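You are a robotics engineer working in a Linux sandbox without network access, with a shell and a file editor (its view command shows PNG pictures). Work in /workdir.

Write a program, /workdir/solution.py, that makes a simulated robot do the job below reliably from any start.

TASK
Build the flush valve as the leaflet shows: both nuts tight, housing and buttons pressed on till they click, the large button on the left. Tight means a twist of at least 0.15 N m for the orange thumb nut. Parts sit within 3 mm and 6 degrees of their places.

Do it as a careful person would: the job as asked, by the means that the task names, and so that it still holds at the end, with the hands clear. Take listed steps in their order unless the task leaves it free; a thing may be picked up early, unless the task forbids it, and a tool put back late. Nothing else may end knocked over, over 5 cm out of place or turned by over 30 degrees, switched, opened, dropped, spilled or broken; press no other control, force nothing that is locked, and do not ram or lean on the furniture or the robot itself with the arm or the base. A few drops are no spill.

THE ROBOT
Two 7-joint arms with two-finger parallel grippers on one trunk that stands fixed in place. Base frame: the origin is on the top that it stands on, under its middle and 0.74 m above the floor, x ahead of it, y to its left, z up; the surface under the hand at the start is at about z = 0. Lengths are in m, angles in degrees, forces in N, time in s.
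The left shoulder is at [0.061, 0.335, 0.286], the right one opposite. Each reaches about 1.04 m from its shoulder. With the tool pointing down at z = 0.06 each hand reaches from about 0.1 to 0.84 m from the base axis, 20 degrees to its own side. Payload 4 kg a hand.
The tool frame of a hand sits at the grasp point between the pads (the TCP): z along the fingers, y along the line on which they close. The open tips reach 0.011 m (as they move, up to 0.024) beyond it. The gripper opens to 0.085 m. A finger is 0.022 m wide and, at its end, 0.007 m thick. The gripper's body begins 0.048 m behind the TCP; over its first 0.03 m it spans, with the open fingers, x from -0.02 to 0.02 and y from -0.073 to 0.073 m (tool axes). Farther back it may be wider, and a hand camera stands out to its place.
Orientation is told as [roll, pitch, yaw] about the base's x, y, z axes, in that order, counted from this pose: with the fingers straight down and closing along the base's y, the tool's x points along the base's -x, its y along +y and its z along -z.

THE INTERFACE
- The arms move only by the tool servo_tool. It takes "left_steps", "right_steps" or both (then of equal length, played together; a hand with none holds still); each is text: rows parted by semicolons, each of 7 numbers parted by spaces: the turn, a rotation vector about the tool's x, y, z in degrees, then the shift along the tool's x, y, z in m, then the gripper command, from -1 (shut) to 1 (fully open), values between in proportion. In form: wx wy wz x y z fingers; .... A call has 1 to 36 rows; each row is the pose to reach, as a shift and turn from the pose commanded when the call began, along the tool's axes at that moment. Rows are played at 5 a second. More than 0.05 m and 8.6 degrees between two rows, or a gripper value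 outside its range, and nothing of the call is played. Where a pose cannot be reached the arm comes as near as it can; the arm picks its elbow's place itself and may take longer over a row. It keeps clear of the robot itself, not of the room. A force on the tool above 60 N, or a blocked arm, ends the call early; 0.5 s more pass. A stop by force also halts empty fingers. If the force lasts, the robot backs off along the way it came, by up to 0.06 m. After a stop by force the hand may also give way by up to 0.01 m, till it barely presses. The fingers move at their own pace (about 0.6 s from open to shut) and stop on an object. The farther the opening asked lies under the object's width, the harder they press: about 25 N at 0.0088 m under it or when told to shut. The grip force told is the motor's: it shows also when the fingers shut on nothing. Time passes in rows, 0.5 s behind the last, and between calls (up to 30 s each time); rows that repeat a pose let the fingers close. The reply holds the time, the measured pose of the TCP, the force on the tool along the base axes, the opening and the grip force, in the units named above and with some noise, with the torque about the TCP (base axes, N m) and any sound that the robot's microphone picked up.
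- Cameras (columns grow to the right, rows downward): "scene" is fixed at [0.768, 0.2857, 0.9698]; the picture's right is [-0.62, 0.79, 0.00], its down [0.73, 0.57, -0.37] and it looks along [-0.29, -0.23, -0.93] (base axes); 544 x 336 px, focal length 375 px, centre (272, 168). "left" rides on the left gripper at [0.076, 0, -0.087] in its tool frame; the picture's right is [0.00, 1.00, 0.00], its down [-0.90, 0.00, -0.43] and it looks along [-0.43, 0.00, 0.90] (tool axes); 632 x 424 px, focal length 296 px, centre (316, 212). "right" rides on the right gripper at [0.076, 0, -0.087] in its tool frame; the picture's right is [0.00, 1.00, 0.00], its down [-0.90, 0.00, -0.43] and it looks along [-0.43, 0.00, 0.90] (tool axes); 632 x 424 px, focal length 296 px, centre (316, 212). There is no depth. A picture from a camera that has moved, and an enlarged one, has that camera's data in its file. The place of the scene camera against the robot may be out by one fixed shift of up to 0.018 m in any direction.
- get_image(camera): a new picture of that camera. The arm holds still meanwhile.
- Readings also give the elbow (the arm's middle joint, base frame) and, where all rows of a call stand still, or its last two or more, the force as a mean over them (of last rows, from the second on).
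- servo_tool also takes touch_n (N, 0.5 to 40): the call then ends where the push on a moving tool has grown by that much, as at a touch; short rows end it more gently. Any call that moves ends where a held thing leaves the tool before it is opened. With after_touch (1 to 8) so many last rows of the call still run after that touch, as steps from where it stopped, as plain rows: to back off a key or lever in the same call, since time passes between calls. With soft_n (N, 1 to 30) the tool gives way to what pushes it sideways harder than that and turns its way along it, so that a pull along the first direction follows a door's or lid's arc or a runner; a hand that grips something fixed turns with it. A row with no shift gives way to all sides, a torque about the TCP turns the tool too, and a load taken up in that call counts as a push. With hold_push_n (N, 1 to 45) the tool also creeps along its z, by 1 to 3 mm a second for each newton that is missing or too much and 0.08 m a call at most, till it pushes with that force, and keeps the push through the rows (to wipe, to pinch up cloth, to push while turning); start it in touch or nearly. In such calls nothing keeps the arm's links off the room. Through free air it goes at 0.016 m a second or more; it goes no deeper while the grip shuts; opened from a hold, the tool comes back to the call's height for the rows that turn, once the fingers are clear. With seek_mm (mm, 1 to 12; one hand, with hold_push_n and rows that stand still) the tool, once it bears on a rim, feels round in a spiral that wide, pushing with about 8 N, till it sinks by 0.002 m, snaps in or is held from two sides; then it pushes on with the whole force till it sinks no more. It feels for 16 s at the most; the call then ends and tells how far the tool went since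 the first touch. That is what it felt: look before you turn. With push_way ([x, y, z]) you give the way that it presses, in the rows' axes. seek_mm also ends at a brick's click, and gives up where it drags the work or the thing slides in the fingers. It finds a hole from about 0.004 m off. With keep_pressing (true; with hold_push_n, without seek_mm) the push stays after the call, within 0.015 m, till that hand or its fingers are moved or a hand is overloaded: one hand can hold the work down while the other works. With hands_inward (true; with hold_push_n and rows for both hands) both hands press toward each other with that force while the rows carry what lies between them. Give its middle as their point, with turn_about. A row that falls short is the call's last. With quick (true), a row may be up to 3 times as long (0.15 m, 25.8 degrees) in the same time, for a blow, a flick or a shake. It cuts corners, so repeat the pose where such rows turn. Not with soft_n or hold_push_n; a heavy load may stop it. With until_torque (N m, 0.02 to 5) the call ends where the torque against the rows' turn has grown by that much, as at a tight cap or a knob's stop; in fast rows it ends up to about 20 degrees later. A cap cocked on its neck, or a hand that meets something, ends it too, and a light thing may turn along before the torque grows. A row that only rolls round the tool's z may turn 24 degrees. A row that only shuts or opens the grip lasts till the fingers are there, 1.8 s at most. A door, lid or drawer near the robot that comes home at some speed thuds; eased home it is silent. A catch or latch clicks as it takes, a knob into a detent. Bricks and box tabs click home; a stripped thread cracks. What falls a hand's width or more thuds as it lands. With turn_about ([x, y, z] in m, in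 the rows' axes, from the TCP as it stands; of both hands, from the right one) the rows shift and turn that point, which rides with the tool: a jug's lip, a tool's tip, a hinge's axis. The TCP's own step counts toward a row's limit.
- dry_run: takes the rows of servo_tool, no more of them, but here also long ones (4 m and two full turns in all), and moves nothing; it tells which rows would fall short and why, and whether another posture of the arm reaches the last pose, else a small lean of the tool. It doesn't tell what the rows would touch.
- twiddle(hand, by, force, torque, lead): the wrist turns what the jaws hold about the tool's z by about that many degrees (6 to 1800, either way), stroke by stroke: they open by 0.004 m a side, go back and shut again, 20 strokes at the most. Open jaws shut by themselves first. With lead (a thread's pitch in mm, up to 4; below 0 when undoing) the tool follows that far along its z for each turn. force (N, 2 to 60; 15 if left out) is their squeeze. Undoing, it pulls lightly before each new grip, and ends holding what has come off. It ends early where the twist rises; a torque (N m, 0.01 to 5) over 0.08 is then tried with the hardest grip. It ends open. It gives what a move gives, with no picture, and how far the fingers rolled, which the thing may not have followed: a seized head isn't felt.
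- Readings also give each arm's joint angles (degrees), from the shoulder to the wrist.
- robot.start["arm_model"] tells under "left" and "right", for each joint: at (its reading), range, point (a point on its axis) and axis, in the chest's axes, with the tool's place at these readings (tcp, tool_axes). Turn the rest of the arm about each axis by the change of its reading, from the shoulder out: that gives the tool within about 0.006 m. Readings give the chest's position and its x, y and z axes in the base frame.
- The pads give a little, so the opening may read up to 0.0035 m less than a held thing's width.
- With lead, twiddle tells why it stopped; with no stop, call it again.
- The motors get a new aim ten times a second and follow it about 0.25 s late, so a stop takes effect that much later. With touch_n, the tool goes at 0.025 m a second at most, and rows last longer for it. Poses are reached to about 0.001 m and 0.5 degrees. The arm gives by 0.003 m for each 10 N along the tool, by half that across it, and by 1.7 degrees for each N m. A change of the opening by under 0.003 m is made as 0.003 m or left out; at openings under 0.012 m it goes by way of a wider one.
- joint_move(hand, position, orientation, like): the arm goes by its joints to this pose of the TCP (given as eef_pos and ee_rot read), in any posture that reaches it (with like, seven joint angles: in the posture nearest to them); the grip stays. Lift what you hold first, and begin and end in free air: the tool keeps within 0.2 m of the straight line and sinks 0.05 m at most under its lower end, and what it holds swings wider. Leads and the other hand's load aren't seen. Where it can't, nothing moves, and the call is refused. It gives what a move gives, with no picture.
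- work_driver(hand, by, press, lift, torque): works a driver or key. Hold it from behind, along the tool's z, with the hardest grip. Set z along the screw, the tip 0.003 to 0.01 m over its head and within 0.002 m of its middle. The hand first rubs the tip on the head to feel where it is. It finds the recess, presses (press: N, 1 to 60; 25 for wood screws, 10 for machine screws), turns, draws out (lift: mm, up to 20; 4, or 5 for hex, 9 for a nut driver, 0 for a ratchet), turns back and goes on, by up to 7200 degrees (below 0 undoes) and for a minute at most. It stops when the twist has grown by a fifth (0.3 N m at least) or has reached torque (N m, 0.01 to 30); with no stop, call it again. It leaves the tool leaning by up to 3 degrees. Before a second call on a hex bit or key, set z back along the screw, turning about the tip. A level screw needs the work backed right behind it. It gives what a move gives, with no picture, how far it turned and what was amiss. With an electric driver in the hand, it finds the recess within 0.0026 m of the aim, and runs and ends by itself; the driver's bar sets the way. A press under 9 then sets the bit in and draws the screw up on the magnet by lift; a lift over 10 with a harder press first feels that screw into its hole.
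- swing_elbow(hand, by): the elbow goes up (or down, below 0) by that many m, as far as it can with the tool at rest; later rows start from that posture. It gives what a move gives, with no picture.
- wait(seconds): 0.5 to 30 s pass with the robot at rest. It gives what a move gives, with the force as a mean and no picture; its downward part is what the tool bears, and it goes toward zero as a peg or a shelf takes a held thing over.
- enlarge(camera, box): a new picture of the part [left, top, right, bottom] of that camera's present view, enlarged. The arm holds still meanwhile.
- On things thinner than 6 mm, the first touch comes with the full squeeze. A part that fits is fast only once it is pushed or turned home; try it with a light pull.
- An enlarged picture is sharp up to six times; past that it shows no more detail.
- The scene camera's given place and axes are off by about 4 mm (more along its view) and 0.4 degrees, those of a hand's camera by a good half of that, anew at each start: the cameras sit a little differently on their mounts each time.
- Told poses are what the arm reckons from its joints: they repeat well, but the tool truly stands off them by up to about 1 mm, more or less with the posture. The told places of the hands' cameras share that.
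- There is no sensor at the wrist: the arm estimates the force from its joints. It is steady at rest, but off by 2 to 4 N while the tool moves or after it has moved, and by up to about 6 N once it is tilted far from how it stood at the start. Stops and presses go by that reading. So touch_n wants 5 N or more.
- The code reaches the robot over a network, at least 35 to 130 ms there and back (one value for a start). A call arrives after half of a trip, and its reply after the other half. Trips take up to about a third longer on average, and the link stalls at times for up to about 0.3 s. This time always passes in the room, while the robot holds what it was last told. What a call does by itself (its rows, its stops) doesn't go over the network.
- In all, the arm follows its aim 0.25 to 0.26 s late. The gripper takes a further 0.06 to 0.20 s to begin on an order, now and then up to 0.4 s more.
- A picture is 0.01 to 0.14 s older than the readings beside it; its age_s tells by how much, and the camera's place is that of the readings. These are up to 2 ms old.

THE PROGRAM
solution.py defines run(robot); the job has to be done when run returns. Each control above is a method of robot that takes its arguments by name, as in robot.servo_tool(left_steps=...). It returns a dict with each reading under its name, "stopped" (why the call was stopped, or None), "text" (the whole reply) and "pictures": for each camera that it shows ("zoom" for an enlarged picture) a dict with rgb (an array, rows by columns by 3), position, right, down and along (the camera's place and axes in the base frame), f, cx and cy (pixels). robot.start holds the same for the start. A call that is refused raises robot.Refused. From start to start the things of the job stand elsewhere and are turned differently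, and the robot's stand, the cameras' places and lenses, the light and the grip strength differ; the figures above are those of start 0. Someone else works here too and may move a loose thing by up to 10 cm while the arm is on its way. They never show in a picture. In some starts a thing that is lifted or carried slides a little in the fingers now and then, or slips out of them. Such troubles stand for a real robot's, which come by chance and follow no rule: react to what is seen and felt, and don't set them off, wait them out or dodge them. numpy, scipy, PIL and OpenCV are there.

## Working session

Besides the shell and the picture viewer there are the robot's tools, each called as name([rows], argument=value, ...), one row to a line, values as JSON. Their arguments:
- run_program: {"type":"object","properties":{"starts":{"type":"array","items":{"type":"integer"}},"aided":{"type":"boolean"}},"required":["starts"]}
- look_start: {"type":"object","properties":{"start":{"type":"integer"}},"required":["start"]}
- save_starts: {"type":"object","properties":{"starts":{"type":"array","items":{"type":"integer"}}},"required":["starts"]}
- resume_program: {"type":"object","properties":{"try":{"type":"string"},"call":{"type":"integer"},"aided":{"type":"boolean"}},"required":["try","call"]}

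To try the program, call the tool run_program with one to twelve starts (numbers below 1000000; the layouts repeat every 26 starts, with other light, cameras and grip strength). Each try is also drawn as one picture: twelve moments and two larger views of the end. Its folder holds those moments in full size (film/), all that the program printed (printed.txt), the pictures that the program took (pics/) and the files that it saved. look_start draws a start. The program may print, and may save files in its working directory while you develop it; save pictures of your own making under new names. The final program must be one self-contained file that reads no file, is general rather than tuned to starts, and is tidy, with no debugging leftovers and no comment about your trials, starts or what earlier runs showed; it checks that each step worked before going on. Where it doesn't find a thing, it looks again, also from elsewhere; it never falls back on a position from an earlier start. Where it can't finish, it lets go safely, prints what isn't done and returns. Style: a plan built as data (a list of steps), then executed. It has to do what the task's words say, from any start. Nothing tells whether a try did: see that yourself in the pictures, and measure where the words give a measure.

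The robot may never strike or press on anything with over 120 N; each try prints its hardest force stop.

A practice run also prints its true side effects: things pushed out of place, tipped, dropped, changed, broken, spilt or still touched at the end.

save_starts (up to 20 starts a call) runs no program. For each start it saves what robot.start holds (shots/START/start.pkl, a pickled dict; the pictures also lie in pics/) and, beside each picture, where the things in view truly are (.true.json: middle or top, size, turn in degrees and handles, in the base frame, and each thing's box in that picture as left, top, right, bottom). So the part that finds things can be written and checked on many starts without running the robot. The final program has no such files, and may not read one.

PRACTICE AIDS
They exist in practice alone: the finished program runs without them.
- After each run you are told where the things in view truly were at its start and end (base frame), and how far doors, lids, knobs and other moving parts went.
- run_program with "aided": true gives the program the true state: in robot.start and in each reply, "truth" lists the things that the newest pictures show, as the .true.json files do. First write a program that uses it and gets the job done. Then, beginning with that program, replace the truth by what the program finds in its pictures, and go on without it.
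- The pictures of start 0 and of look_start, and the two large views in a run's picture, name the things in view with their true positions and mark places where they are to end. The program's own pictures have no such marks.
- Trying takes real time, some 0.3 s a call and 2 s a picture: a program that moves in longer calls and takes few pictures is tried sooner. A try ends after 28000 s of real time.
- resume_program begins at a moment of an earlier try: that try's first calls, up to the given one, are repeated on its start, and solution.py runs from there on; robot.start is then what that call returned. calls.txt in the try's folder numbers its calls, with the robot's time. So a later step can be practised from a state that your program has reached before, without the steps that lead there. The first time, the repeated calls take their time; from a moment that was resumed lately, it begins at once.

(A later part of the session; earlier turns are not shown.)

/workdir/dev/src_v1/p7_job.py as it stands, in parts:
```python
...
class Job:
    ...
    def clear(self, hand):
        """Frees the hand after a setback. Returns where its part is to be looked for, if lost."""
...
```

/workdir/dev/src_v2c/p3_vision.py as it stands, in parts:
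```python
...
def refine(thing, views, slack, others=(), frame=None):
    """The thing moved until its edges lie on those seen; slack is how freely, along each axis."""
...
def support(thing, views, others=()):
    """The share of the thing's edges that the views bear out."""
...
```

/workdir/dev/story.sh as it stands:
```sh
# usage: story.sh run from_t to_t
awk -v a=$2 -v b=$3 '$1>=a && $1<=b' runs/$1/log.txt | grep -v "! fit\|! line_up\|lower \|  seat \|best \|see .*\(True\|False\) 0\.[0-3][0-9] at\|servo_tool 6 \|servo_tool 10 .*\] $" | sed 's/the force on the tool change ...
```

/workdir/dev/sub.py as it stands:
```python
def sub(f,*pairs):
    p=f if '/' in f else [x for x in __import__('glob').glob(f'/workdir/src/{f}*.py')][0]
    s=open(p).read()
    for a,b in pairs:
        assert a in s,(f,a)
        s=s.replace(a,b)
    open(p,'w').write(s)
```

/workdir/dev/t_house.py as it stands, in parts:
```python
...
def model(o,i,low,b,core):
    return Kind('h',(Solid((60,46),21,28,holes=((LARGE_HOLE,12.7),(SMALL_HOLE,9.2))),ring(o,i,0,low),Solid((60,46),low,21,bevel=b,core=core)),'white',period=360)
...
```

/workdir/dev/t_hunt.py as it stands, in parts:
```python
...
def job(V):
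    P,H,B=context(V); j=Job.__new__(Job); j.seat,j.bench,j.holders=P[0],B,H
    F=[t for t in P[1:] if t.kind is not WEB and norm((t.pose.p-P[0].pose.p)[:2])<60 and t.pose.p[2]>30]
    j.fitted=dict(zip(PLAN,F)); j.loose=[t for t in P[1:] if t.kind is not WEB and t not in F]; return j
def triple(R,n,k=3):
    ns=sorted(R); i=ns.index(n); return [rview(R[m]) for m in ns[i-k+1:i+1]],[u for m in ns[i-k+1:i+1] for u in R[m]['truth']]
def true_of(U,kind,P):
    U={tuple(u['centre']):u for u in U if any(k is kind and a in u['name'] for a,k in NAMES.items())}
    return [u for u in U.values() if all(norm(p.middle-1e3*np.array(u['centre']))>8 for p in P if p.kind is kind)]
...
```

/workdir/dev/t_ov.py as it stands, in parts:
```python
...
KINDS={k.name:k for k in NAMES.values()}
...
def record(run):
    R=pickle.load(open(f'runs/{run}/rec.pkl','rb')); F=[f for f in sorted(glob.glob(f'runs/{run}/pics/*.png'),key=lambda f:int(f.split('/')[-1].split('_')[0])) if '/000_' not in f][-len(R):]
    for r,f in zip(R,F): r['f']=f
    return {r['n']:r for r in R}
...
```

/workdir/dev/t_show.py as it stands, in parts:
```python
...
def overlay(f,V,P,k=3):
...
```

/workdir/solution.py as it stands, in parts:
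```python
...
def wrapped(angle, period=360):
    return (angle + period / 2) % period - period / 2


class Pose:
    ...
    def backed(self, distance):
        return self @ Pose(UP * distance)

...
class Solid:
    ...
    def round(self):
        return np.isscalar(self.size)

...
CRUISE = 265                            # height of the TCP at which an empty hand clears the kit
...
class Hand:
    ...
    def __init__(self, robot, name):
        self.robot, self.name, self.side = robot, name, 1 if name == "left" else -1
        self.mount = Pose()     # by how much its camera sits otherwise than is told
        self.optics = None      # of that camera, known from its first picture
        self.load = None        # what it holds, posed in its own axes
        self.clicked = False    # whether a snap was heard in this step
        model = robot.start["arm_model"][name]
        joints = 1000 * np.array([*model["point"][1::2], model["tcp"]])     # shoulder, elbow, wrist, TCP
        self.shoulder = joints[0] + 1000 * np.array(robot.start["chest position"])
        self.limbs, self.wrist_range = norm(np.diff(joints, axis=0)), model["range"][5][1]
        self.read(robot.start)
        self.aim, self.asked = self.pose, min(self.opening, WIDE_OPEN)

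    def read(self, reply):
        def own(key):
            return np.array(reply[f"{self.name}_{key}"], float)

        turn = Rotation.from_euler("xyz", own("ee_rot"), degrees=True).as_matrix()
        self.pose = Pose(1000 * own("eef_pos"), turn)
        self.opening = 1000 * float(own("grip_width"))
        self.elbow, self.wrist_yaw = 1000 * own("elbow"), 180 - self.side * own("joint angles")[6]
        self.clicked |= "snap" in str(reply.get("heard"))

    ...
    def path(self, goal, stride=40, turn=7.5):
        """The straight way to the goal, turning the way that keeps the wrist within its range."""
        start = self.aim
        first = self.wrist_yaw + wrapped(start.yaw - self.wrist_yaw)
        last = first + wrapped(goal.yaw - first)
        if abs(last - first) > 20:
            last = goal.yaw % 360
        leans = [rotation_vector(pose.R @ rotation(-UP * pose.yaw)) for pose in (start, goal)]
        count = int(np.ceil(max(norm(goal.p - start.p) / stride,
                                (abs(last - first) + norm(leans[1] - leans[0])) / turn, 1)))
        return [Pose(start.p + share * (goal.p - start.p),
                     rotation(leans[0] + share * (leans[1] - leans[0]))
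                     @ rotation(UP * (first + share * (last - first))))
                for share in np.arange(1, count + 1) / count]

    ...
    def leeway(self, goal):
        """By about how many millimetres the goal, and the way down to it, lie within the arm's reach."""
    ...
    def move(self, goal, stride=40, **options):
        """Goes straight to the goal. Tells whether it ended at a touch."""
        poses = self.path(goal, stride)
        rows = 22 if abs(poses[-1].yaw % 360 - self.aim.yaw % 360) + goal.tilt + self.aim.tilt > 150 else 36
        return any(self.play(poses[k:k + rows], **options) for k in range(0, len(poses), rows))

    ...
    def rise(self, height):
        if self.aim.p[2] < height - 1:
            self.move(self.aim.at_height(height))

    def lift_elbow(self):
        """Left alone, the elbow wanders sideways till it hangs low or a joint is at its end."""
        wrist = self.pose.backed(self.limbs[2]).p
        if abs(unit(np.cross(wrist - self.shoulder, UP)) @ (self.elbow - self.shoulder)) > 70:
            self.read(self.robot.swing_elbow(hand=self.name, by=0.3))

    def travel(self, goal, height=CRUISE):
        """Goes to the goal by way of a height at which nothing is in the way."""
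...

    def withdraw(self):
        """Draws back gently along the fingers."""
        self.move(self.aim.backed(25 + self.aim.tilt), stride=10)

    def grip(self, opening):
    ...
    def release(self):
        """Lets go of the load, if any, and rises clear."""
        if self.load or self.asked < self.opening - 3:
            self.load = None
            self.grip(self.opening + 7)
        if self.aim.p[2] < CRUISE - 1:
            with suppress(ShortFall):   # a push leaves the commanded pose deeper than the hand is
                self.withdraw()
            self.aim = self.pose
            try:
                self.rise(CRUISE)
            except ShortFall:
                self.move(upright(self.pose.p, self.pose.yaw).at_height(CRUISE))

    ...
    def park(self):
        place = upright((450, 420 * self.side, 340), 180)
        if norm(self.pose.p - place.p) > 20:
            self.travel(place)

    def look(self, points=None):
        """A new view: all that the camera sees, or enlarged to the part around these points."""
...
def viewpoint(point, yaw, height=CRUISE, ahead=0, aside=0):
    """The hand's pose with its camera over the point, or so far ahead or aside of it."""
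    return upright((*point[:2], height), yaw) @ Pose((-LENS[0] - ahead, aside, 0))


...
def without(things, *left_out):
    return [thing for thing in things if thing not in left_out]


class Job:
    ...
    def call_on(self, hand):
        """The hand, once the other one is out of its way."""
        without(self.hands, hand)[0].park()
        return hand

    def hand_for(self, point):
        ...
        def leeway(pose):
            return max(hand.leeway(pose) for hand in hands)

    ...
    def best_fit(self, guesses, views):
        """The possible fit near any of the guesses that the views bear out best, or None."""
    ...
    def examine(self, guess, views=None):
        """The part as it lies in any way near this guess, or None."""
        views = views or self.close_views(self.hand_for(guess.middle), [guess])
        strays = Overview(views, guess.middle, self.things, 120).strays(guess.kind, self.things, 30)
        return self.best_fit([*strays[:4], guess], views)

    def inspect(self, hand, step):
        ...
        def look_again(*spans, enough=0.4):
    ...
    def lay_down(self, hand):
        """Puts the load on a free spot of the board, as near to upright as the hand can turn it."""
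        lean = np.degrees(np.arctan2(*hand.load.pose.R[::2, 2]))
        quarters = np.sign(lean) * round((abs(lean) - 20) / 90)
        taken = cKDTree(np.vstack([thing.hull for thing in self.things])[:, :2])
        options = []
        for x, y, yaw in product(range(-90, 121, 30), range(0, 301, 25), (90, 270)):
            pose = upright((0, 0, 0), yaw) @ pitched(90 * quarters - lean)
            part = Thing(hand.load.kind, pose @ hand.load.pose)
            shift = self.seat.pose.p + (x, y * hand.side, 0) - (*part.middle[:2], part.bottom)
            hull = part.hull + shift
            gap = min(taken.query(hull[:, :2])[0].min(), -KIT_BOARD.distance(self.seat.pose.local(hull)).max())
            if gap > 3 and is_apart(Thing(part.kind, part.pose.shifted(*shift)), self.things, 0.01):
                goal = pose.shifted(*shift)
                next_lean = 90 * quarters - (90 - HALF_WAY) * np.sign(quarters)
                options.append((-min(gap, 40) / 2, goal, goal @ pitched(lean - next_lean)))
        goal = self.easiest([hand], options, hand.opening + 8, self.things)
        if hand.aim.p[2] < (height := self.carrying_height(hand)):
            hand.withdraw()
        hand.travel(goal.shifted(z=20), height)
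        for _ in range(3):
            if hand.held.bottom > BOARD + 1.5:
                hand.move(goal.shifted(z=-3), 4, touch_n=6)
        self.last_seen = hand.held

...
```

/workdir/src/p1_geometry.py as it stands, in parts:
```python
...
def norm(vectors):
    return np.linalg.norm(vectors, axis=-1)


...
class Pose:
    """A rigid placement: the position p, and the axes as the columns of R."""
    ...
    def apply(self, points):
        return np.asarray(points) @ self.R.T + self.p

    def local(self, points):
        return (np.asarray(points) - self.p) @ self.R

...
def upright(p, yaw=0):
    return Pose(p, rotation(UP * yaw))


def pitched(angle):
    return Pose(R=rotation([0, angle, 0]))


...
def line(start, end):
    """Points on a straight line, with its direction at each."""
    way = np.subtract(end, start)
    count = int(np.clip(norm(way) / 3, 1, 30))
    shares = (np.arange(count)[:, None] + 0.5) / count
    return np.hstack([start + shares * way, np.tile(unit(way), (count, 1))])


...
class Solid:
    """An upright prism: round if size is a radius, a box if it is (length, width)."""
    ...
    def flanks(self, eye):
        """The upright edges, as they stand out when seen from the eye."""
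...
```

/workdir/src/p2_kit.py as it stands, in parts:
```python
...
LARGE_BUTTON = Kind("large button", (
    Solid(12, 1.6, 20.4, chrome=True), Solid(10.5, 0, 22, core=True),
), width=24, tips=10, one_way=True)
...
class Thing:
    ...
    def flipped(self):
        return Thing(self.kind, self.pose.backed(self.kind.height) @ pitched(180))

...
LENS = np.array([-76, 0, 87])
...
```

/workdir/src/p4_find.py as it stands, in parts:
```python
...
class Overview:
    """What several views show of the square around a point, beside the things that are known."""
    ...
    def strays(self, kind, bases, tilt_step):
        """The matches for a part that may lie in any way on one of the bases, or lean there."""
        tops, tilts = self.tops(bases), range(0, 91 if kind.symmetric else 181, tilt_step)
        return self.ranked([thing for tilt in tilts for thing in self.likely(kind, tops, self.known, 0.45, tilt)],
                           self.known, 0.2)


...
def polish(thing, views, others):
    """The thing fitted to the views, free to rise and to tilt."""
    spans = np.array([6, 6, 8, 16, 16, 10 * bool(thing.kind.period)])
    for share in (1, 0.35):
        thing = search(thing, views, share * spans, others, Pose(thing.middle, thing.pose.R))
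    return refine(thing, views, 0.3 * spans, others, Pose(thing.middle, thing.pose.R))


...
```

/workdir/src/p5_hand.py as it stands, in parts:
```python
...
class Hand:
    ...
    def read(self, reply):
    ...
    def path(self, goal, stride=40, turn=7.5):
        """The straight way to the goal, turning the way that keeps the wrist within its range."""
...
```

```bash
cd /workdir; sh dev/story.sh 035_start107 1240 2100 | grep -v "see .*True\| load \| grip " | cut -c1-125 | head -70
```

```text
1242 #704 servo_tool [422.9 15.9 236.5] F [ 0. 0.6 -0.1] {'heard': 'thud'} 
1242 #704 DROP nut [422.9 15.9 236.5]
1272 #724 examine nut at [446.8 71.4 25.5] tilt 179.5 err [-0.3 -1.6 -0.5] tt 180 for [446.6 71.4 18. ]
1272 #724 HUNTED nut at [446.8 71.4 25.5] tilt 179.5 err [-0.3 -1.6 -0.5] tt 180
1272 #724 chose [451.3 80.8 35.9] room 110/-157 yaw 64 tilt 48 lean 132 gap 2.8
1298 #734 servo_tool 10 [449.6 81.7 35.9] F [-1.2 0. 1.5] 
1319 #747 LAID at [580.7 194.8 34.8]
1333 #759 examine nut at [579.8 203.9 23.1] tilt 90.4 err [-0.1 -1.1 0. ] tt 90 for [580. 213.6 24.7]
1333 #759 chose [579.8 207. 36.8] room 31/85 yaw 269 tilt 42 lean 132 gap 3.1
1357 #769 servo_tool 10 [581.6 208.8 37.1] F [-1.9 -3. 1.6] 
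1375 #781 LAID at [ 578.9 -266.6 36.6]
1392 #793 examine nut at [ 578.4 -270.1 22.2] tilt 90.4 err [ 0.5 -1.1 -0.8] tt 90 for [ 579.2 -261.1 22.7]
1392 #793 chose [ 578.7 -247.2 35.7] room 83/31 yaw 89 tilt 48 lean 42 gap 8.4
1409 #798 ! take_hold Setback('the nut is not where it was')
1440 #817 examine nut at [ 578.4 -250. 21.7] tilt 91.0 err [ 0.3 3. -1.4] tt 90 for [ 578.7 -259.2 18. ]
1440 #817 HUNTED nut at [ 578.4 -250. 21.7] tilt 91.0 err [ 0.3 3. -1.4] tt 90
1440 #817 chose [ 578.4 -253.2 36.9] room 56/48 yaw 269 tilt 41 lean 132 gap 8.3
1464 #827 servo_tool 10 [ 578.1 -258.9 36.9] F [-1.5 1.5 0.4] 
1485 #839 LAID at [550. 183.3 36.8]
1500 #851 examine nut at [549.2 174.2 22. ] tilt 91.5 err [-0.9 -5.8 -1.2] tt 90 for [549.9 188.5 21.8]
1500 #851 chose [550.3 197.3 37.8] room 110/-282 yaw 90 tilt 50 lean 42 gap 13.4
1525 #861 servo_tool 10 [550.4 197. 37.3] F [-0.8 1.6 2.2] 
1549 #875 LAID at [459.3 179.3 34.9]
1563 #887 examine nut at [458.7 164.8 25.7] tilt 179.7 err [ 0.7 -1.2 -0.3] tt 180 for [460. 163.1 21. ]
1563 #887 chose [459.7 175.2 35.9] room 145/-209 yaw 85 tilt 48 lean 132 gap 16.0
1587 #896 servo_tool 10 [459.2 175.6 35.6] F [-0.9 1. 3.5] 
1607 #909 LAID at [581. 196.5 34.8]
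1622 #921 examine nut at [574.5 204.7 23.1] tilt 90.8 err [ 0.2 -1.3 -1. ] tt 90 for [580.4 214.6 24.5]
1622 #921 chose [574.4 207.9 36.9] room 25/78 yaw 92 tilt 41 lean 132 gap 2.1
1651 #931 servo_tool 10 [575.6 212.4 37. ] F [-1. -3.4 1.6] 
1668 #942 LAID at [ 580.3 -267. 35.9]
1684 #954 examine nut at [ 579.4 -273.4 22.5] tilt 90.5 err [ 0.4 -1.4 -0.6] tt 90 for [ 579.9 -261.5 22.4]
1684 #954 chose [ 579.3 -250.4 35.7] room 85/37 yaw 90 tilt 48 lean 42 gap 8.9
1702 #958 ! take_hold Setback('the nut is not where it was')
1730 #977 examine nut at [ 579.4 -253.1 22.2] tilt 90.3 err [ 0.5 2.9 -0.8] tt 90 for [ 579.8 -262.1 18. ]
1730 #977 HUNTED nut at [ 579.4 -253.1 22.2] tilt 90.3 err [ 0.5 2.9 -0.8] tt 90
1730 #977 chose [ 579.5 -256.1 36.8] room 60/51 yaw 90 tilt 42 lean 132 gap 6.5
1745 #981 ! take_hold Setback('the nut is not where it was')
1776 #1000 examine nut at [ 579.3 -252.8 21.8] tilt 91.7 err [ 0.2 3.2 -1.4] tt 90 for [ 579.7 -262.1 18. ]
1776 #1000 HUNTED nut at [ 579.3 -252.8 21.8] tilt 91.7 err [ 0.2 3.2 -1.4] tt 90
1776 #1000 chose [ 579.2 -256.1 37. ] room 53/52 yaw 270 tilt 40 lean 132 gap 6.7
1801 #1010 servo_tool 10 [ 578.8 -261. 37.8] F [-0.7 -0.2 -0.3] 
1822 #1022 LAID at [550. 183. 37.5]
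1837 #1034 examine nut at [549.4 175.1 21.1] tilt 89.6 err [-0.6 -4.9 -1.9] tt 90 for [549.7 188.9 21.9]
1837 #1034 chose [550.7 197.9 38.1] room 110/-276 yaw 90 tilt 48 lean 42 gap 13.4
1859 #1044 servo_tool 10 [550.8 197.8 38.5] F [-2.1 2. 1. ] 
1883 #1058 LAID at [458.9 181. 35. ]
1900 #1070 examine nut at [458.6 165.1 25.8] tilt 179.5 err [ 0.5 -2. -0.2] tt 180 for [459.5 163.4 19.7]
1900 #1070 chose [459. 175.5 35.9] room 153/-205 yaw 87 tilt 48 lean 132 gap 14.8
1918 #1079 servo_tool 10 [458.9 175.5 35.9] F [-2.2 1. 0.5] 
1938 #1092 LAID at [581.6 195.3 35. ]
1953 #1104 examine nut at [591.9 224. 23.7] tilt 89.1 err [-0.2 3. -0.2] tt 90 for [580.7 213.7 25.1]
1953 #1104 chose [591.6 201.3 35.9] room 9/98 yaw 269 tilt 47 lean 42 gap 12.3
1982 #1115 servo_tool 10 [593.9 203.7 35.8] F [-1.8 -3.1 0.3] 
2004 #1129 LAID at [ 460.4 -198.7 35.8]
```

```bash
cd /workdir; sh dev/story.sh 035_start107 110 480 | grep -v "see .*True\| load " | cut -c1-125 | head -48; echo;  sh dev/story.sh 035_start109 100 330 | grep -v "see .*True\| load " | cut -c1-125 | head -30
```

```text
110 #61 grip seal yaw -165 [ 0.7 -19.5 -26.8]
115 #66 DROP seal [ 526.9 -175. 240.7]
124 #76 examine seal at [ 545.9 -198.2 10. ] tilt 1.1 err [ 0.9 -1.2 -0.5] tt 0 for [ 546.7 -180.7 21.5]
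124 #76 chose [ 567.3 -193.8 37.6] room 41/-38 yaw 255 tilt 42 lean 42 gap 1.0
153 #86 servo_tool 10 [ 566.5 -191.9 40.4] F [-0.9 6.8 4.5] 
155 #89 ! take_hold Setback('the fingers did not close on the seal')
156 #90 servo_tool [ 569.3 -178.3 55.1] F [0.6 1.5 0.7] the held thing left the tool; 
174 #102 examine seal at [ 544.2 -201.2 10.4] tilt 0.5 err [ 1.2 -1.2 -0.1] tt 0 for [ 544.2 -202.3 13.5]
174 #102 chose [ 530. -184.7 37.6] room 46/-44 yaw 68 tilt 42 lean 42 gap 0.8
198 #113 servo_tool 10 [ 529.8 -183.2 40.1] F [-0.6 4.6 3.5] 
200 #116 ! take_hold Setback('the fingers did not close on the seal')
220 #129 examine seal at [ 544.6 -202.2 10.1] tilt 0.8 err [ 1.6 -1.2 -0.4] tt 0 for [ 542.3 -200.8 13.5]
220 #129 chose [ 560.1 -214.1 37.1] room -83/102 yaw 232 tilt 0 lean 0 gap -2.8
239 #138 servo_tool 10 [ 561. -214.3 43.1] F [-0.6 -3.1 0.8] touch 
240 #139 servo_tool 8 [ 560.7 -214.2 43.1] F [-1. -2.9 0.4] touch 
240 #139 ! take_hold Setback('the fingers met something at the seal')
251 #150 examine seal at [ 544.7 -202.3 10.5] tilt 0.6 err [ 1.7 -1.3 0. ] tt 0 for [ 545. -202. 13.5]
251 #150 chose [ 525.4 -199.8 37.1] room -51/110 yaw 82 tilt 0 lean 0 gap -2.5
272 #160 servo_tool 10 [ 525.9 -199.4 43.1] F [-1.5 -2.1 2.1] touch 
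274 #161 servo_tool 8 [ 525.9 -199.2 43.2] F [ 0. -3.5 0.7] touch 
274 #161 ! take_hold Setback('the fingers met something at the seal')
285 #172 examine seal at [ 544.5 -202.3 10. ] tilt 0.7 err [ 1.6 -1.3 -0.5] tt 0 for [ 544.1 -202. 13.5]
285 #172 chose [ 563.9 -199.7 37.1] room -75/100 yaw 278 tilt 0 lean 0 gap -2.5
304 #181 servo_tool 10 [ 563.8 -199.2 43. ] F [-0.7 -1.2 1.5] touch 
306 #182 servo_tool 8 [ 564.3 -199.2 43. ] F [-0.4 -1.7 1. ] touch 
306 #182 ! take_hold Setback('the fingers met something at the seal')
317 #193 examine seal at [ 544.7 -202.2 10.2] tilt 0.2 err [ 1.7 -1.2 -0.3] tt 0 for [ 544.5 -201.8 13.5]
317 #193 chose [ 530.9 -216. 37.1] room -66/110 yaw 135 tilt 0 lean 0 gap -3.0
333 #202 servo_tool 10 [ 532.5 -213.8 42.5] F [-0.8 -0.3 9.1] 
336 #205 ! take_hold Setback('the fingers did not close on the seal')
346 #216 examine seal at [ 544.6 -202.1 10.5] tilt 0.7 err [ 1.7 -1.1 0. ] tt 0 for [ 544.7 -202.3 13.5]
346 #216 chose [ 530.4 -185.6 37.6] room 45/-43 yaw 68 tilt 42 lean 42 gap 0.3
371 #226 servo_tool 10 [ 531.1 -183.4 40. ] F [0. 4.3 5. ] 
374 #229 ! take_hold Setback('the fingers did not close on the seal')
394 #242 examine seal at [ 547.7 -204.1 11.2] tilt 0.4 err [ 1.7 -1.1 0.7] tt 0 for [ 542.6 -201.8 13.5]
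394 #242 chose [ 550.2 -223.4 37.1] room -83/106 yaw 187 tilt 0 lean 0 gap -1.5
411 #251 servo_tool 10 [ 550.2 -223.8 37.6] F [ 2. -4.4 1. ] 
413 #254 grip seal yaw -173 [ -0.4 -20.2 -27.4]
426 #267 lined yaw 135 [460.8 -35.5] off [-0.1 -0. ]
427 #268 servo_tool 7 [447.2 -48.5 81. ] F [-1.7 -4.3 2.7] 
439 #280 inspect seal [-0.2 0.8 0.5 1.2 -0.1 0. ]
439 #280 DONE seal
439 #280 chose [ 375.6 -181.2 148.9] room 44/132 yaw 180 tilt 0 lean 0 gap 57.2
452 #289 servo_tool 10 [ 375.9 -180.3 148.6] F [-0.1 -1.5 -0.8] 
454 #292 grip overflow tube yaw 180 [ 0.1 0.7 -138.8]
468 #305 lined yaw 135 [460.8 -35.7] off [-0.4 0. ]
469 #306 servo_tool 7 [460.3 -34.9 181.2] F [-0.7 -3.1 -1.5] 
470 #307 servo_tool 7 [460.4 -35.1 178. ] F [-0.6 -3.2 -0.2] touch 

107 #55 servo_tool 10 [ 539.7 -199.8 45.1] F [ 1.3 -0.5 0.8] 
110 #58 grip seal yaw 165 [ -0.1 -20. -27.2]
116 #63 servo_tool [416.1 2.1 241.4] F [-0.3 -0.1 -1.1] the held thing left the tool; {'heard': 'thud'} 
130 #76 examine seal at [488.4 6.8 39.5] tilt 37.6 err [ 0.2 -1.1 -0.7] tt 38 for [460.1 -35.8 53.5]
130 #76 inspect seal [ 42.6 -28.3 -10.5 18.3 35.1 -61.9]
130 #76 chose [492.4 3.3 72.5] room 2/-94 yaw 139 tilt 38 lean 0 gap 8.6
158 #86 servo_tool 10 [492.8 3.9 72.9] F [-0.5 -0.4 0.7] 
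160 #89 grip seal yaw 137 [ 0.3 -19.5 -27.4]
169 #97 servo_tool [446.6 -48.5 255.2] F [-0.8 0.7 0.3] the held thing left the tool; {'heard': 'thud'} 
184 #110 examine seal at [403.8 -13.1 22.5] tilt 29.9 err [ 1. -0.1 -0.4] tt 30 for [460.4 -34.8 53.5]
184 #110 inspect seal [ 21.7 56.6 -27.5 -23.6 23.4 88.4]
184 #110 chose [374.7 -20.8 41.1] room 193/204 yaw 116 tilt 30 lean 0 gap 7.2
208 #120 servo_tool 10 [375. -22.3 41.1] F [ 0.6 -0.3 -1.2] 
210 #123 ! take_hold Setback('the fingers did not close on the seal')
227 #137 examine seal at [403.8 -13.8 22.9] tilt 30.8 err [ 0. -0.8 -0.1] tt 32 for [459.7 -35.7 53.5]
227 #137 inspect seal [ 21.8 55.9 -27.1 -24.2 24.1 87.4]
227 #137 chose [374.5 -6.3 41.2] room 199/202 yaw 64 tilt 31 lean 0 gap 7.4
253 #149 servo_tool 10 [374.2 -6.6 40.8] F [-1.2 0.8 -1.1] 
256 #152 ! take_hold Setback('the fingers did not close on the seal')
271 #164 examine seal at [405.2 -13.4 24.2] tilt 33.1 err [ 0.3 -0.4 0.2] tt 34 for [402.3 -13.7 25.9]
271 #164 chose [394.6 -32.2 49.7] room 201/216 yaw 193 tilt 33 lean 0 gap 4.1
291 #173 servo_tool 10 [395.2 -32.7 49.9] F [-0.5 0.1 -0.9] 
293 #176 grip seal yaw -166 [ -0.3 -20. -27.3]
309 #191 lined yaw 135 [459.9 -35.6] off [ 0.2 -0. ]
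310 #192 servo_tool 7 [446.1 -48.5 80.5] F [-0.8 -0.4 0.7] 
322 #204 inspect seal [-0.4 0.3 0.6 1.3 0.2 -0. ]
322 #204 DONE seal
322 #204 chose [ 374.7 -180.8 148.9] room 45/133 yaw 180 tilt 0 lean 0 gap 57.2
```

```bash
cd /workdir; cat dev/t_hunt.py | head -30; cat > dev/t_flip.py <<'E'
exec(open('dev/t_show.py').read().rsplit("if __name__",1)[0])
rows=[]
for a in sys.argv[1:]:
    r,n,k=a.split(','); kind=KINDS[k]; R=record(r); V,U=triple(R,int(n)); j=job(V); U=true_of(U,kind,j.valve+j.loose)
    aim=V[1].hand.pose.apply(LENS+(20,0,0))
    S=Overview(V,aim,j.things,120).strays(kind,j.things,30)
    c=min((1e3*np.array(u['centre']) for u in U),key=lambda c:norm((c-aim)[:2]))
    F=[polish(s,V,j.bodies) for s in S[:4]]
    f=max(F,key=lambda f:support(f,V,j.bodies)); g=polish(f.flipped(),V,j.bodies)
    print(a,[f'{support(x,V,j.bodies):.2f}@{x.pose.tilt:.0f}' for x in F],'|',*[f'{support(x,V,j.bodies):.2f} err {norm(x.middle-c):.1f}' for x in (f,g)],flush=True)
    rows.append(np.hstack([overlay(f,V,j.bodies,1),overlay(g,V,j.bodies,1)]))
cv2.imwrite('pics/m.png',np.vstack(rows))
E
OMP_NUM_THREADS=1 python3 dev/t_flip.py "035_start107,"{759,817,851,977,1034,1104}",thumb nut" "035_start103,"{981,1013,1049}",large button"
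```

```text
exec(open('dev/t_ov.py').read())
import re
def context(V):
    T=V[0].things; P=[t for t in T if t.kind.name!='holder']
    if not any(t.kind is WEB for t in P): P.append(Thing(WEB,T[0].pose))
    return P,[t for t in T if t.kind.name=='holder'],Thing(BENCH,T[0].pose.at_height(0))
for f in ('p5_hand','p6_plan','p7_job'): exec(open(f'src/{f}.py').read())
def job(V):
    P,H,B=context(V); j=Job.__new__(Job); j.seat,j.bench,j.holders=P[0],B,H
    F=[t for t in P[1:] if t.kind is not WEB and norm((t.pose.p-P[0].pose.p)[:2])<60 and t.pose.p[2]>30]
    j.fitted=dict(zip(PLAN,F)); j.loose=[t for t in P[1:] if t.kind is not WEB and t not in F]; return j
def triple(R,n,k=3):
    ns=sorted(R); i=ns.index(n); return [rview(R[m]) for m in ns[i-k+1:i+1]],[u for m in ns[i-k+1:i+1] for u in R[m]['truth']]
def true_of(U,kind,P):
    U={tuple(u['centre']):u for u in U if any(k is kind and a in u['name'] for a,k in NAMES.items())}
    return [u for u in U.values() if all(norm(p.middle-1e3*np.array(u['centre']))>8 for p in P if p.kind is kind)]
def hunt(run,n,kind,place=None):
    R=record(run); V,U=triple(R,n); P,H,B=context(V); U=true_of(U,kind,P)
    place=V[1].pose.p-(30,0,0); t0=time.time(); O=Overview(V,place,P+H+[B])
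    out=[O.strays(kind,bases,45) for bases in ([B],P+H)]
    def d(s): return min([norm(s.middle-1e3*np.array(u['centre'])) for u in U],default=999)
    inside=[u for u in U if abs(1e3*np.array(u['centre'])-place)[:2].max()<220]
    print(run,n,kind.name,f'{time.time()-t0:.0f}s',[(*map(int,np.round(1e3*np.array(u['centre']))),u['tilt']) for u in inside][:1],' || '.join(' '.join(f"{'*'*int(d(s)<12)}{support(s,V,P):.2f}@{s.pose.tilt:.0f}" for s in S[:4]) for S in out),flush=True)
    return V,out
def hunts(run):
    R=record(run); ns=sorted(R); L=open(f'runs/{run}/log.txt').read().split('\n')
    for i in range(2,len(ns)):
        if ns[i]>34 and all('zoom' not in R[k]['f'] for k in ns[i-2:i+1]) and all(abs(R[k]['pose'][0][2]-300)<4 for k in ns[i-2:i+1]) and (not abs(R[ns[i-3]]['pose'][0][2]-300)<4 or any(f'#{ns[i]} ' in l for l in L)):
            l=next((l for l in L if f'#{ns[i]} ' in l and ' see ' in l),None)
            if l: yield ns[i],KINDS[re.search(r'see (.*) (True|False)',l).group(1)]
035_start107,759,thumb nut ['0.66@89', '0.20@84', '0.40@88', '0.44@89'] | 0.66 err 2.9 0.83 err 1.1
035_start107,817,thumb nut ['0.65@91', '0.46@89', '0.44@89', '0.44@89'] | 0.65 err 3.4 0.84 err 1.6
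035_start107,851,thumb nut ['0.61@92', '0.31@18', '0.33@162', '0.50@78'] | 0.61 err 6.0 0.83 err 1.9
035_start107,977,thumb nut ['0.66@90', '0.45@89', '0.46@90', '0.47@90'] | 0.66 err 3.1 0.79 err 2.0
035_start107,1034,thumb nut ['0.64@91', '0.13@112', '0.54@84', '0.23@74'] | 0.64 err 5.6 0.82 err 2.0
035_start107,1104,thumb nut ['0.63@91', '0.42@89', '0.42@89', '0.40@88'] | 0.63 err 3.3 0.84 err 1.0
035_start103,981,large button ['0.35@70', '0.42@20', '0.54@80', '0.43@63'] | 0.54 err 2.3 0.54 err 2.3
035_start103,1013,large button ['0.35@74', '0.39@7', '0.32@56', '0.24@38'] | 0.39 err 4.7 0.40 err 3.9
035_start103,1049,large button ['0.31@68', '0.40@8', '0.37@4', '0.33@70'] | 0.40 err 3.4 0.37 err 4.3
```

```bash
cd /workdir; cat > dev/t_b.py <<'E'
exec(open('dev/t_show.py').read().rsplit("if __name__",1)[0])
rows=[]
for n in (981,1013,1049):
    kind=LARGE_BUTTON; R=record('035_start103'); V,U=triple(R,n); j=job(V); U=true_of(U,kind,j.valve+j.loose); c=1e3*np.array(U[0]['centre'])
    best=[]
    for yaw in range(0,180,10):
        t=Thing(kind,upright(c,yaw)@pitched(90)@Pose((0,0,-11))); f=refine(t,V,(1,1,1,3,3,0),j.bodies,Pose(t.middle,t.pose.R)); best.append((support(f,V,j.bodies),yaw,f))
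    s,yaw,f=max(best,key=lambda b:b[0]); p=polish(f,V,j.bodies); print(n,c,s,yaw,f.middle,f.pose.tilt,'polished',support(p,V,j.bodies),p.middle,p.pose.tilt)
    rows.append(overlay(f,V,j.bodies,2))
cv2.imwrite('pics/m.png',np.vstack(rows))
E
OMP_NUM_THREADS=1 python3 dev/t_b.py
```

```text
981 [370. 211.  22.] 0.5612862486833328 90 [369.26 210.19  21.5 ] 90.07234094668546 polished 0.5608139831328095 [369.25 210.17  21.51] 90.20776910877557
1013 [401. 140.  22.] 0.5154873693031486 90 [400.19 139.73  20.61] 90.55063689798065 polished 0.5397520533172168 [400.13 139.71  20.7 ] 90.4700048491969
1049 [401. 140.  22.] 0.5466869995253205 90 [400.32 139.59  21.59] 90.5558697214509 polished 0.5462116906665831 [400.19 139.56  22.02] 90.77437238689947
```

View /workdir/pics/m.png

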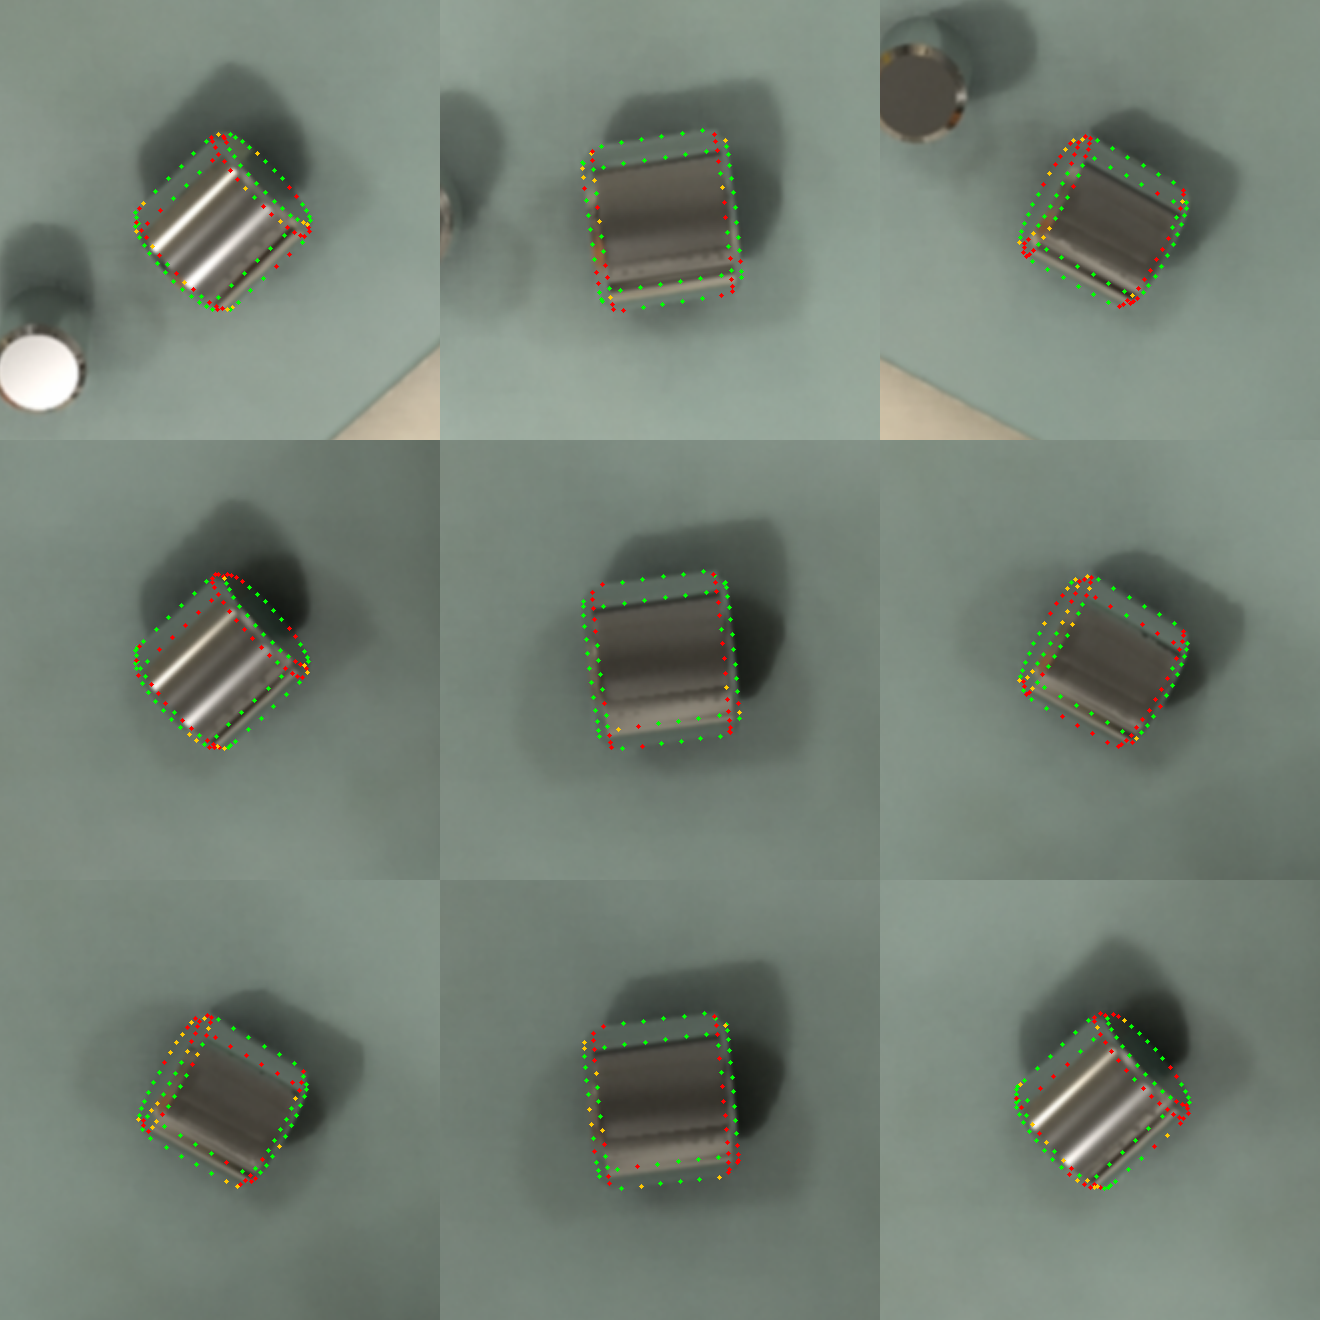

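```bash
cd /workdir; cp -r src dev/src_v2d; python3 - <<'E'
import sys; sys.path.insert(0,'/workdir/dev')
from sub import sub
sub('p1',('''    def flanks(self, eye):
        """The upright edges, as they stand out when seen from the eye."""
        if self.core:
            return np.zeros((0, 6))
        if self.round:
''','''    def edges(self, eye):
        """Its rims and flanks, as they stand out when seen from the eye."""
        if self.core:
            return self.rims
        rims = [self.rims]
        if self.round:
'''),('''                cosines.append(0.68)    # as it lies, it mirrors the board outside of these lines
''','''                rims.clear()            # as it lies, its rims are lost in what it mirrors,
                cosines.append(0.68)    # and outside of these lines it mirrors the board
'''),('return np.vstack([line(foot, foot + rise) for foot in feet])','return np.vstack(rims + [line(foot, foot + rise) for foot in feet])'))
sub('p2',('''        eye = self.pose.local(eye)
        edges = np.vstack([self.kind.rims, *(solid.flanks(eye) for solid in self.kind.solids)])
''','''        edges = np.vstack([solid.edges(self.pose.local(eye)) for solid in self.kind.solids])
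'''),('Solid((900, 420), -1, 0, y=-20)','Solid((900, 390), -1, 0, y=-35)'))
E
OMP_NUM_THREADS=1 python3 dev/t_flip.py "035_start103,"{981,1013,1049,1031,1040,1058,1067,1076,1094,1103,1112,1121,1130,1139,1157}",large button" > /tmp/a.txt 2>&1 & OMP_NUM_THREADS=1 python3 dev/t_flip.py "032_start94,"{708,722,746,770,792,859,879,913,964}",small button"; wait; cat /tmp/a.txt
```

```text
032_start94,708,small button ['0.78@90', '0.73@84', '0.32@56', '0.25@100'] | 0.78 err 1.0 0.79 err 1.0
032_start94,722,small button ['0.81@90', '0.33@52', '0.47@82', '0.42@65'] | 0.81 err 1.6 0.79 err 1.6
032_start94,746,small button ['0.80@89', '0.35@48', '0.49@91', '0.27@88'] | 0.80 err 0.8 0.78 err 0.8
032_start94,770,small button ['0.77@91', '0.44@76', '0.35@11', '0.39@81'] | 0.77 err 1.0 0.77 err 0.9
032_start94,792,small button ['0.77@90', '0.31@44', '0.30@54', '0.30@18'] | 0.77 err 0.9 0.76 err 1.0
032_start94,859,small button ['0.64@90', '0.50@67', '0.35@45', '0.32@87'] | 0.64 err 0.4 0.65 err 0.5
032_start94,879,small button ['0.69@90', '0.34@108', '0.49@83', '0.31@37'] | 0.69 err 0.9 0.67 err 1.0
032_start94,913,small button ['0.62@92', '0.56@83', '0.34@28', '0.28@50'] | 0.62 err 1.5 0.61 err 1.4
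032_start94,964,small button ['0.52@1', '0.44@18', '0.30@89', '0.31@30'] | 0.52 err 0.8 0.53 err 0.8
035_start103,981,large button ['0.72@90', '0.52@80', '0.55@81', '0.42@20'] | 0.72 err 1.4 0.72 err 1.4
035_start103,1013,large button ['0.70@90', '0.32@61', '0.39@7', '0.24@38'] | 0.70 err 2.2 0.68 err 2.2
035_start103,1049,large button ['0.68@90', '0.39@63', '0.40@8', '0.37@4'] | 0.68 err 1.3 0.67 err 1.4
035_start103,1031,large button ['0.45@76', '0.34@75', '0.33@26', '0.25@43'] | 0.45 err 163.6 0.46 err 164.9
035_start103,1040,large button ['0.26@77', '0.26@102', '0.20@48', '0.20@71'] | 0.26 err 225.3 0.26 err 225.5
035_start103,1058,large button ['0.64@14', '0.50@41', '0.42@104', '0.27@89'] | 0.64 err 264.0 0.62 err 255.9
Traceback (most recent call last):
  File "/workdir/dev/t_flip.py", line 11, in <module>
    rows.append(np.hstack([overlay(f,V,j.bodies,1),overlay(g,V,j.bodies,1)]))
                           ~~~~~~~^^^^^^^^^^^^^^^^
  File "<string>", line 5, in overlay
  File "<string>", line 80, in match
ValueError: zero-size array to reduction operation maximum which has no identity
```

```bash
cd /workdir; awk '$1>=924 && $1<=930' runs/035_start103/all.txt | cut -c1-175; grep -n "snap" runs/035_start104/log.txt | head -3;  n=$(grep "snap" runs/035_start104/log.txt | head -1 | sed 's/.*#\([0-9]*\).*/\1/'); awk -v n=$n '$1>=n-2 && $1<=n+3' runs/035_start104/all.txt | cut -c1-175
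```

```text
924 left se -0.00000 0.00000 -0.00000 -0.00001 -0.00000 0.01021 -1.00000 [459.6 -47.6 228.9] [  0.    0.1 179.9] F [-1.7  0.8  0.4] w 24.1 J [ 45.  36.   3.  70.  -2.  74. -42
925 left se -0.00000 0.00000 -0.00000 -0.00000 0.00000 -0.00000 -1.00000 [459.6 -47.8 228.8] [  0.    0.2 179.9] F [-4.5  3.5 14.3] w 24.1 J [ 45.  36.   3.  70.  -1.  74. -42
926 left se -0.00000 0.00000 -0.00000 -0.00000 0.00000 -0.00000 -1.00000 [459.6 -47.8 228.7] [  0.1   0.4 179.9] F [-6.   4.9 20.2] w 24.1 J [ 45.  36.   3.  71.  -1.  73. -42
927 left se -0.00000 0.00000 -0.00000 -0.00000 0.00000 -0.00000 -1.00000 [459.7 -47.8 228.7] [  0.2   0.4 179.9] F [-6.6  5.6 23.2] w 24.1 J [ 45.  36.   3.  71.  -1.  73. -42
928 left se -0.00000 0.00000 -0.00000 -0.00000 0.00000 -0.00000 -1.00000 [459.7 -47.9 228.7] [  0.3   0.5 179.9] F [-7.7  6.5 27.6] w 24.1 J [ 45.  36.   3.  71.  -1.  73. -42
929 left se -0.00000 -0.00000 -0.00000 -0.00000 -0.00000 -0.02509 -1.00000 [459.5 -47.5 236.5] [  0.    0.1 179.9] F [-1.7  0.7 -0.2] w 24.1 J [ 45.  36.   2.  69.  -2.  75. -
930 left se 0.00000 0.00000 -0.00000 -0.00000 -0.00000 -0.02510 -1.00000 [459.7 -47.8 261. ] [  0.    0.1 179.9] F [-0.7  1.   0.3] w 24.1 J [ 45.  35.   2.  66.  -1.  79. -42
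321:1356 #700      servo_tool 9 3 [460.5  64.5 203.9] F [ 2.5 -2.5  1.3] it sank and bears again, or is {'the left tool went since the first touch': [-0.0006, -0.0007, -0.0165], 'heard': 'snap'}  0.0], [0.0, 0.0, 1.0]] heard: snap stopped in row 2 (left hand): it sank and bears again, or is held from two sides; the commanded pose is now the measured one
338:1401 #740      servo_tool 16 [460.2  52.6 228.7] F [-2.2 -1.2 12.6]  {'heard': 'snap'} 
371:1492 #814      servo_tool 16 [460.1  81.6 229.6] F [-3.2 -2.1 14.1]  {'heard': 'snap'} 
698 left se -0.00000 0.00000 0.00000 -0.00006 -0.00001 0.01197 -1.00000 [460.9  65.1 220.2] [  0.    0.1 -90. ] F [ 0.8 -3.5 -0.6] w 46.1 J [  49.   28.   25.   88.  -12.   67
699 left se -0.00000 -0.00000 0.00000 -0.00004 -0.00001 0.00829 -1.00000 [461.   65.2 220.2] [  0.    0.1 -89.5] F [-1.4 -3.1 -0.5] w 46.1 J [  49.   28.   25.   88.  -12.   6
700 left se -0.00000 0.00000 -0.00000 -0.00000 0.00000 -0.00000 -1.00000 [460.5  64.5 203.9] [ -1.1  -0.2 -89.5] F [ 2.5 -2.5  1.3] w 46.1 J [  48.   30.   24.   88.  -14.   6
701 left se -0.00000 0.00000 -0.00000 -0.00000 0.00000 -0.00000 -1.00000 [460.5  64.5 203.9] [ -1.1  -0.2 -89.5] F [-1.5 -0.3 14.6] w 46.1 J [  48.   30.   24.   88.  -14.   6
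702 left se -0.00000 0.00000 -0.00000 -0.00000 0.00000 -0.00000 0.24941 [460.5  64.6 203.8] [ -1.2  -0.2 -89.5] F [ 0.5 -1.1  1.4] w 53.1 J [  48.   30.   24.   88.  -14.   66
703 left se 0.00000 0.00000 -0.00000 0.00000 -0.00000 -0.02614 0.24941 [460.9  64.9 222.6] [ -0.7  -0.2 -89.5] F [-1.2 -1.1 -1.2] w 53.1 J [  49.   28.   24.   87.  -13.   68.
```

```bash
cd /workdir; python3 - <<'E'
import sys; sys.path.insert(0,'/workdir/dev')
from sub import sub
sub('p5',('''        self.elbow, self.wrist_yaw = 1000 * own("elbow"), 180 - self.side * own("joint angles")[6]
''','''        self.elbow, self.joints = 1000 * own("elbow"), own("joint angles")
'''),
('''        joints = 1000 * np.array([*model["point"][1::2], model["tcp"]])     # shoulder, elbow, wrist, TCP
        self.shoulder = joints[0] + 1000 * np.array(robot.start["chest position"])
        self.limbs, self.wrist_range = norm(np.diff(joints, axis=0)), model["range"][5][1]
''','''        points = 1000 * np.array([*model["point"][1::2], model["tcp"]])     # shoulder, elbow, wrist, TCP
        self.shoulder = points[0] + 1000 * np.array(robot.start["chest position"])
        self.limbs, self.wrist_range = norm(np.diff(points, axis=0)), model["range"][5][1]
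'''),
('''        start = self.aim
        first = self.wrist_yaw + wrapped(start.yaw - self.wrist_yaw)
''','''        start, wrist_yaw = self.aim, 180 - self.side * self.joints[6]
        first = wrist_yaw + wrapped(start.yaw - wrist_yaw)
'''),
('''    def withdraw(self):
        """Draws back gently along the fingers."""
        self.move(self.aim.backed(25 + self.aim.tilt), stride=10)
''','''    def unwind(self):
        """Turns the shoulder back if it is wound far round. With the upper arm erect, the hand stays put."""
        self.rise(CRUISE)
        self.lift_elbow()
        if abs(self.joints[[0, 2]]).max() > 80:
            place = upright((360, 335 * self.side, 340), 180)
            with suppress(ShortFall, self.robot.Refused):
                self.travel(place)
            with suppress(self.robot.Refused):
                self.read(self.robot.joint_move(hand=self.name, position=list(place.p / 1000),
                                                orientation=[0, 0, 180], like=[0, 0, 0, 100, 0, 80, 0]))
            self.aim = self.pose

    def withdraw(self):
        """Draws back gently along the fingers."""
        with suppress(ShortFall):   # a push leaves the commanded pose deeper than the hand is
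            self.move(self.aim.backed(25 + self.aim.tilt), stride=10)
        self.aim = self.pose
'''),
('''            with suppress(ShortFall):   # a push leaves the commanded pose deeper than the hand is
                self.withdraw()
            self.aim = self.pose
''','''            self.withdraw()
'''),
('''        if norm(self.pose.p - place.p) > 20:
            self.travel(place)
''','''        if norm(self.pose.p - place.p) > 20:
            self.unwind()
            self.travel(place)
'''))
sub('p7',('''        without(self.hands, hand)[0].park()
''','''        without(self.hands, hand)[0].park()
        hand.unwind()
'''),
('''        return self.best_fit([*strays[:4], guess], views)
''','''        twins = [stray.flipped() for stray in strays[:1] if not guess.kind.symmetric]
        return self.best_fit([*strays[:4], *twins, guess], views)
'''),
('''        with suppress(ShortFall):
            hand.travel(viewpoint(part.middle, chosen.yaw))
        look_again(8)
''','''        if hand.leeway(stand := viewpoint(part.middle, chosen.yaw)) > -20:
            with suppress(ShortFall):
                hand.travel(stand)
            look_again(8)
'''),
('options, hand.opening + 8, self.things)','options, hand.opening + 18, self.things)'))
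E
cat > dev/x_post.py <<'E'

def run(robot):
    np.set_printoptions(precision=1, suppress=True, linewidth=200)
    out = open('post.txt', 'w')
    class R:
        start = robot.start; Refused = robot.Refused
        def __getattr__(s, n):
            def f(**k):
                try: r = getattr(robot, n)(**k)
                except robot.Refused as e:
                    print(n, 'refused', e, file=out, flush=True); raise
                h = k.get('hand') or ('left' if 'left_steps' in k else 'right')
                print(n, h, r['time'], np.array(r[h + '_eef_pos'])*1e3, r[h + '_ee_rot'], r[h + '_joint angles'], r['stopped'], r[h + '_grip_width'], file=out, flush=True)
                return r
            return f
    job = Job(R())
    print(job.left.pose.p, job.left.joints, job.right.pose.p, job.right.joints, file=out)
    if job.left.opening < 60: job.left.asked = 0
    job.call_on(job.left)
    job.left.travel(upright((500, -50, 280), 270))
    job.call_on(job.right)
E
cat src/p[1-7]_*.py dev/x_post.py > solution.py
```

```text
(no output)
```

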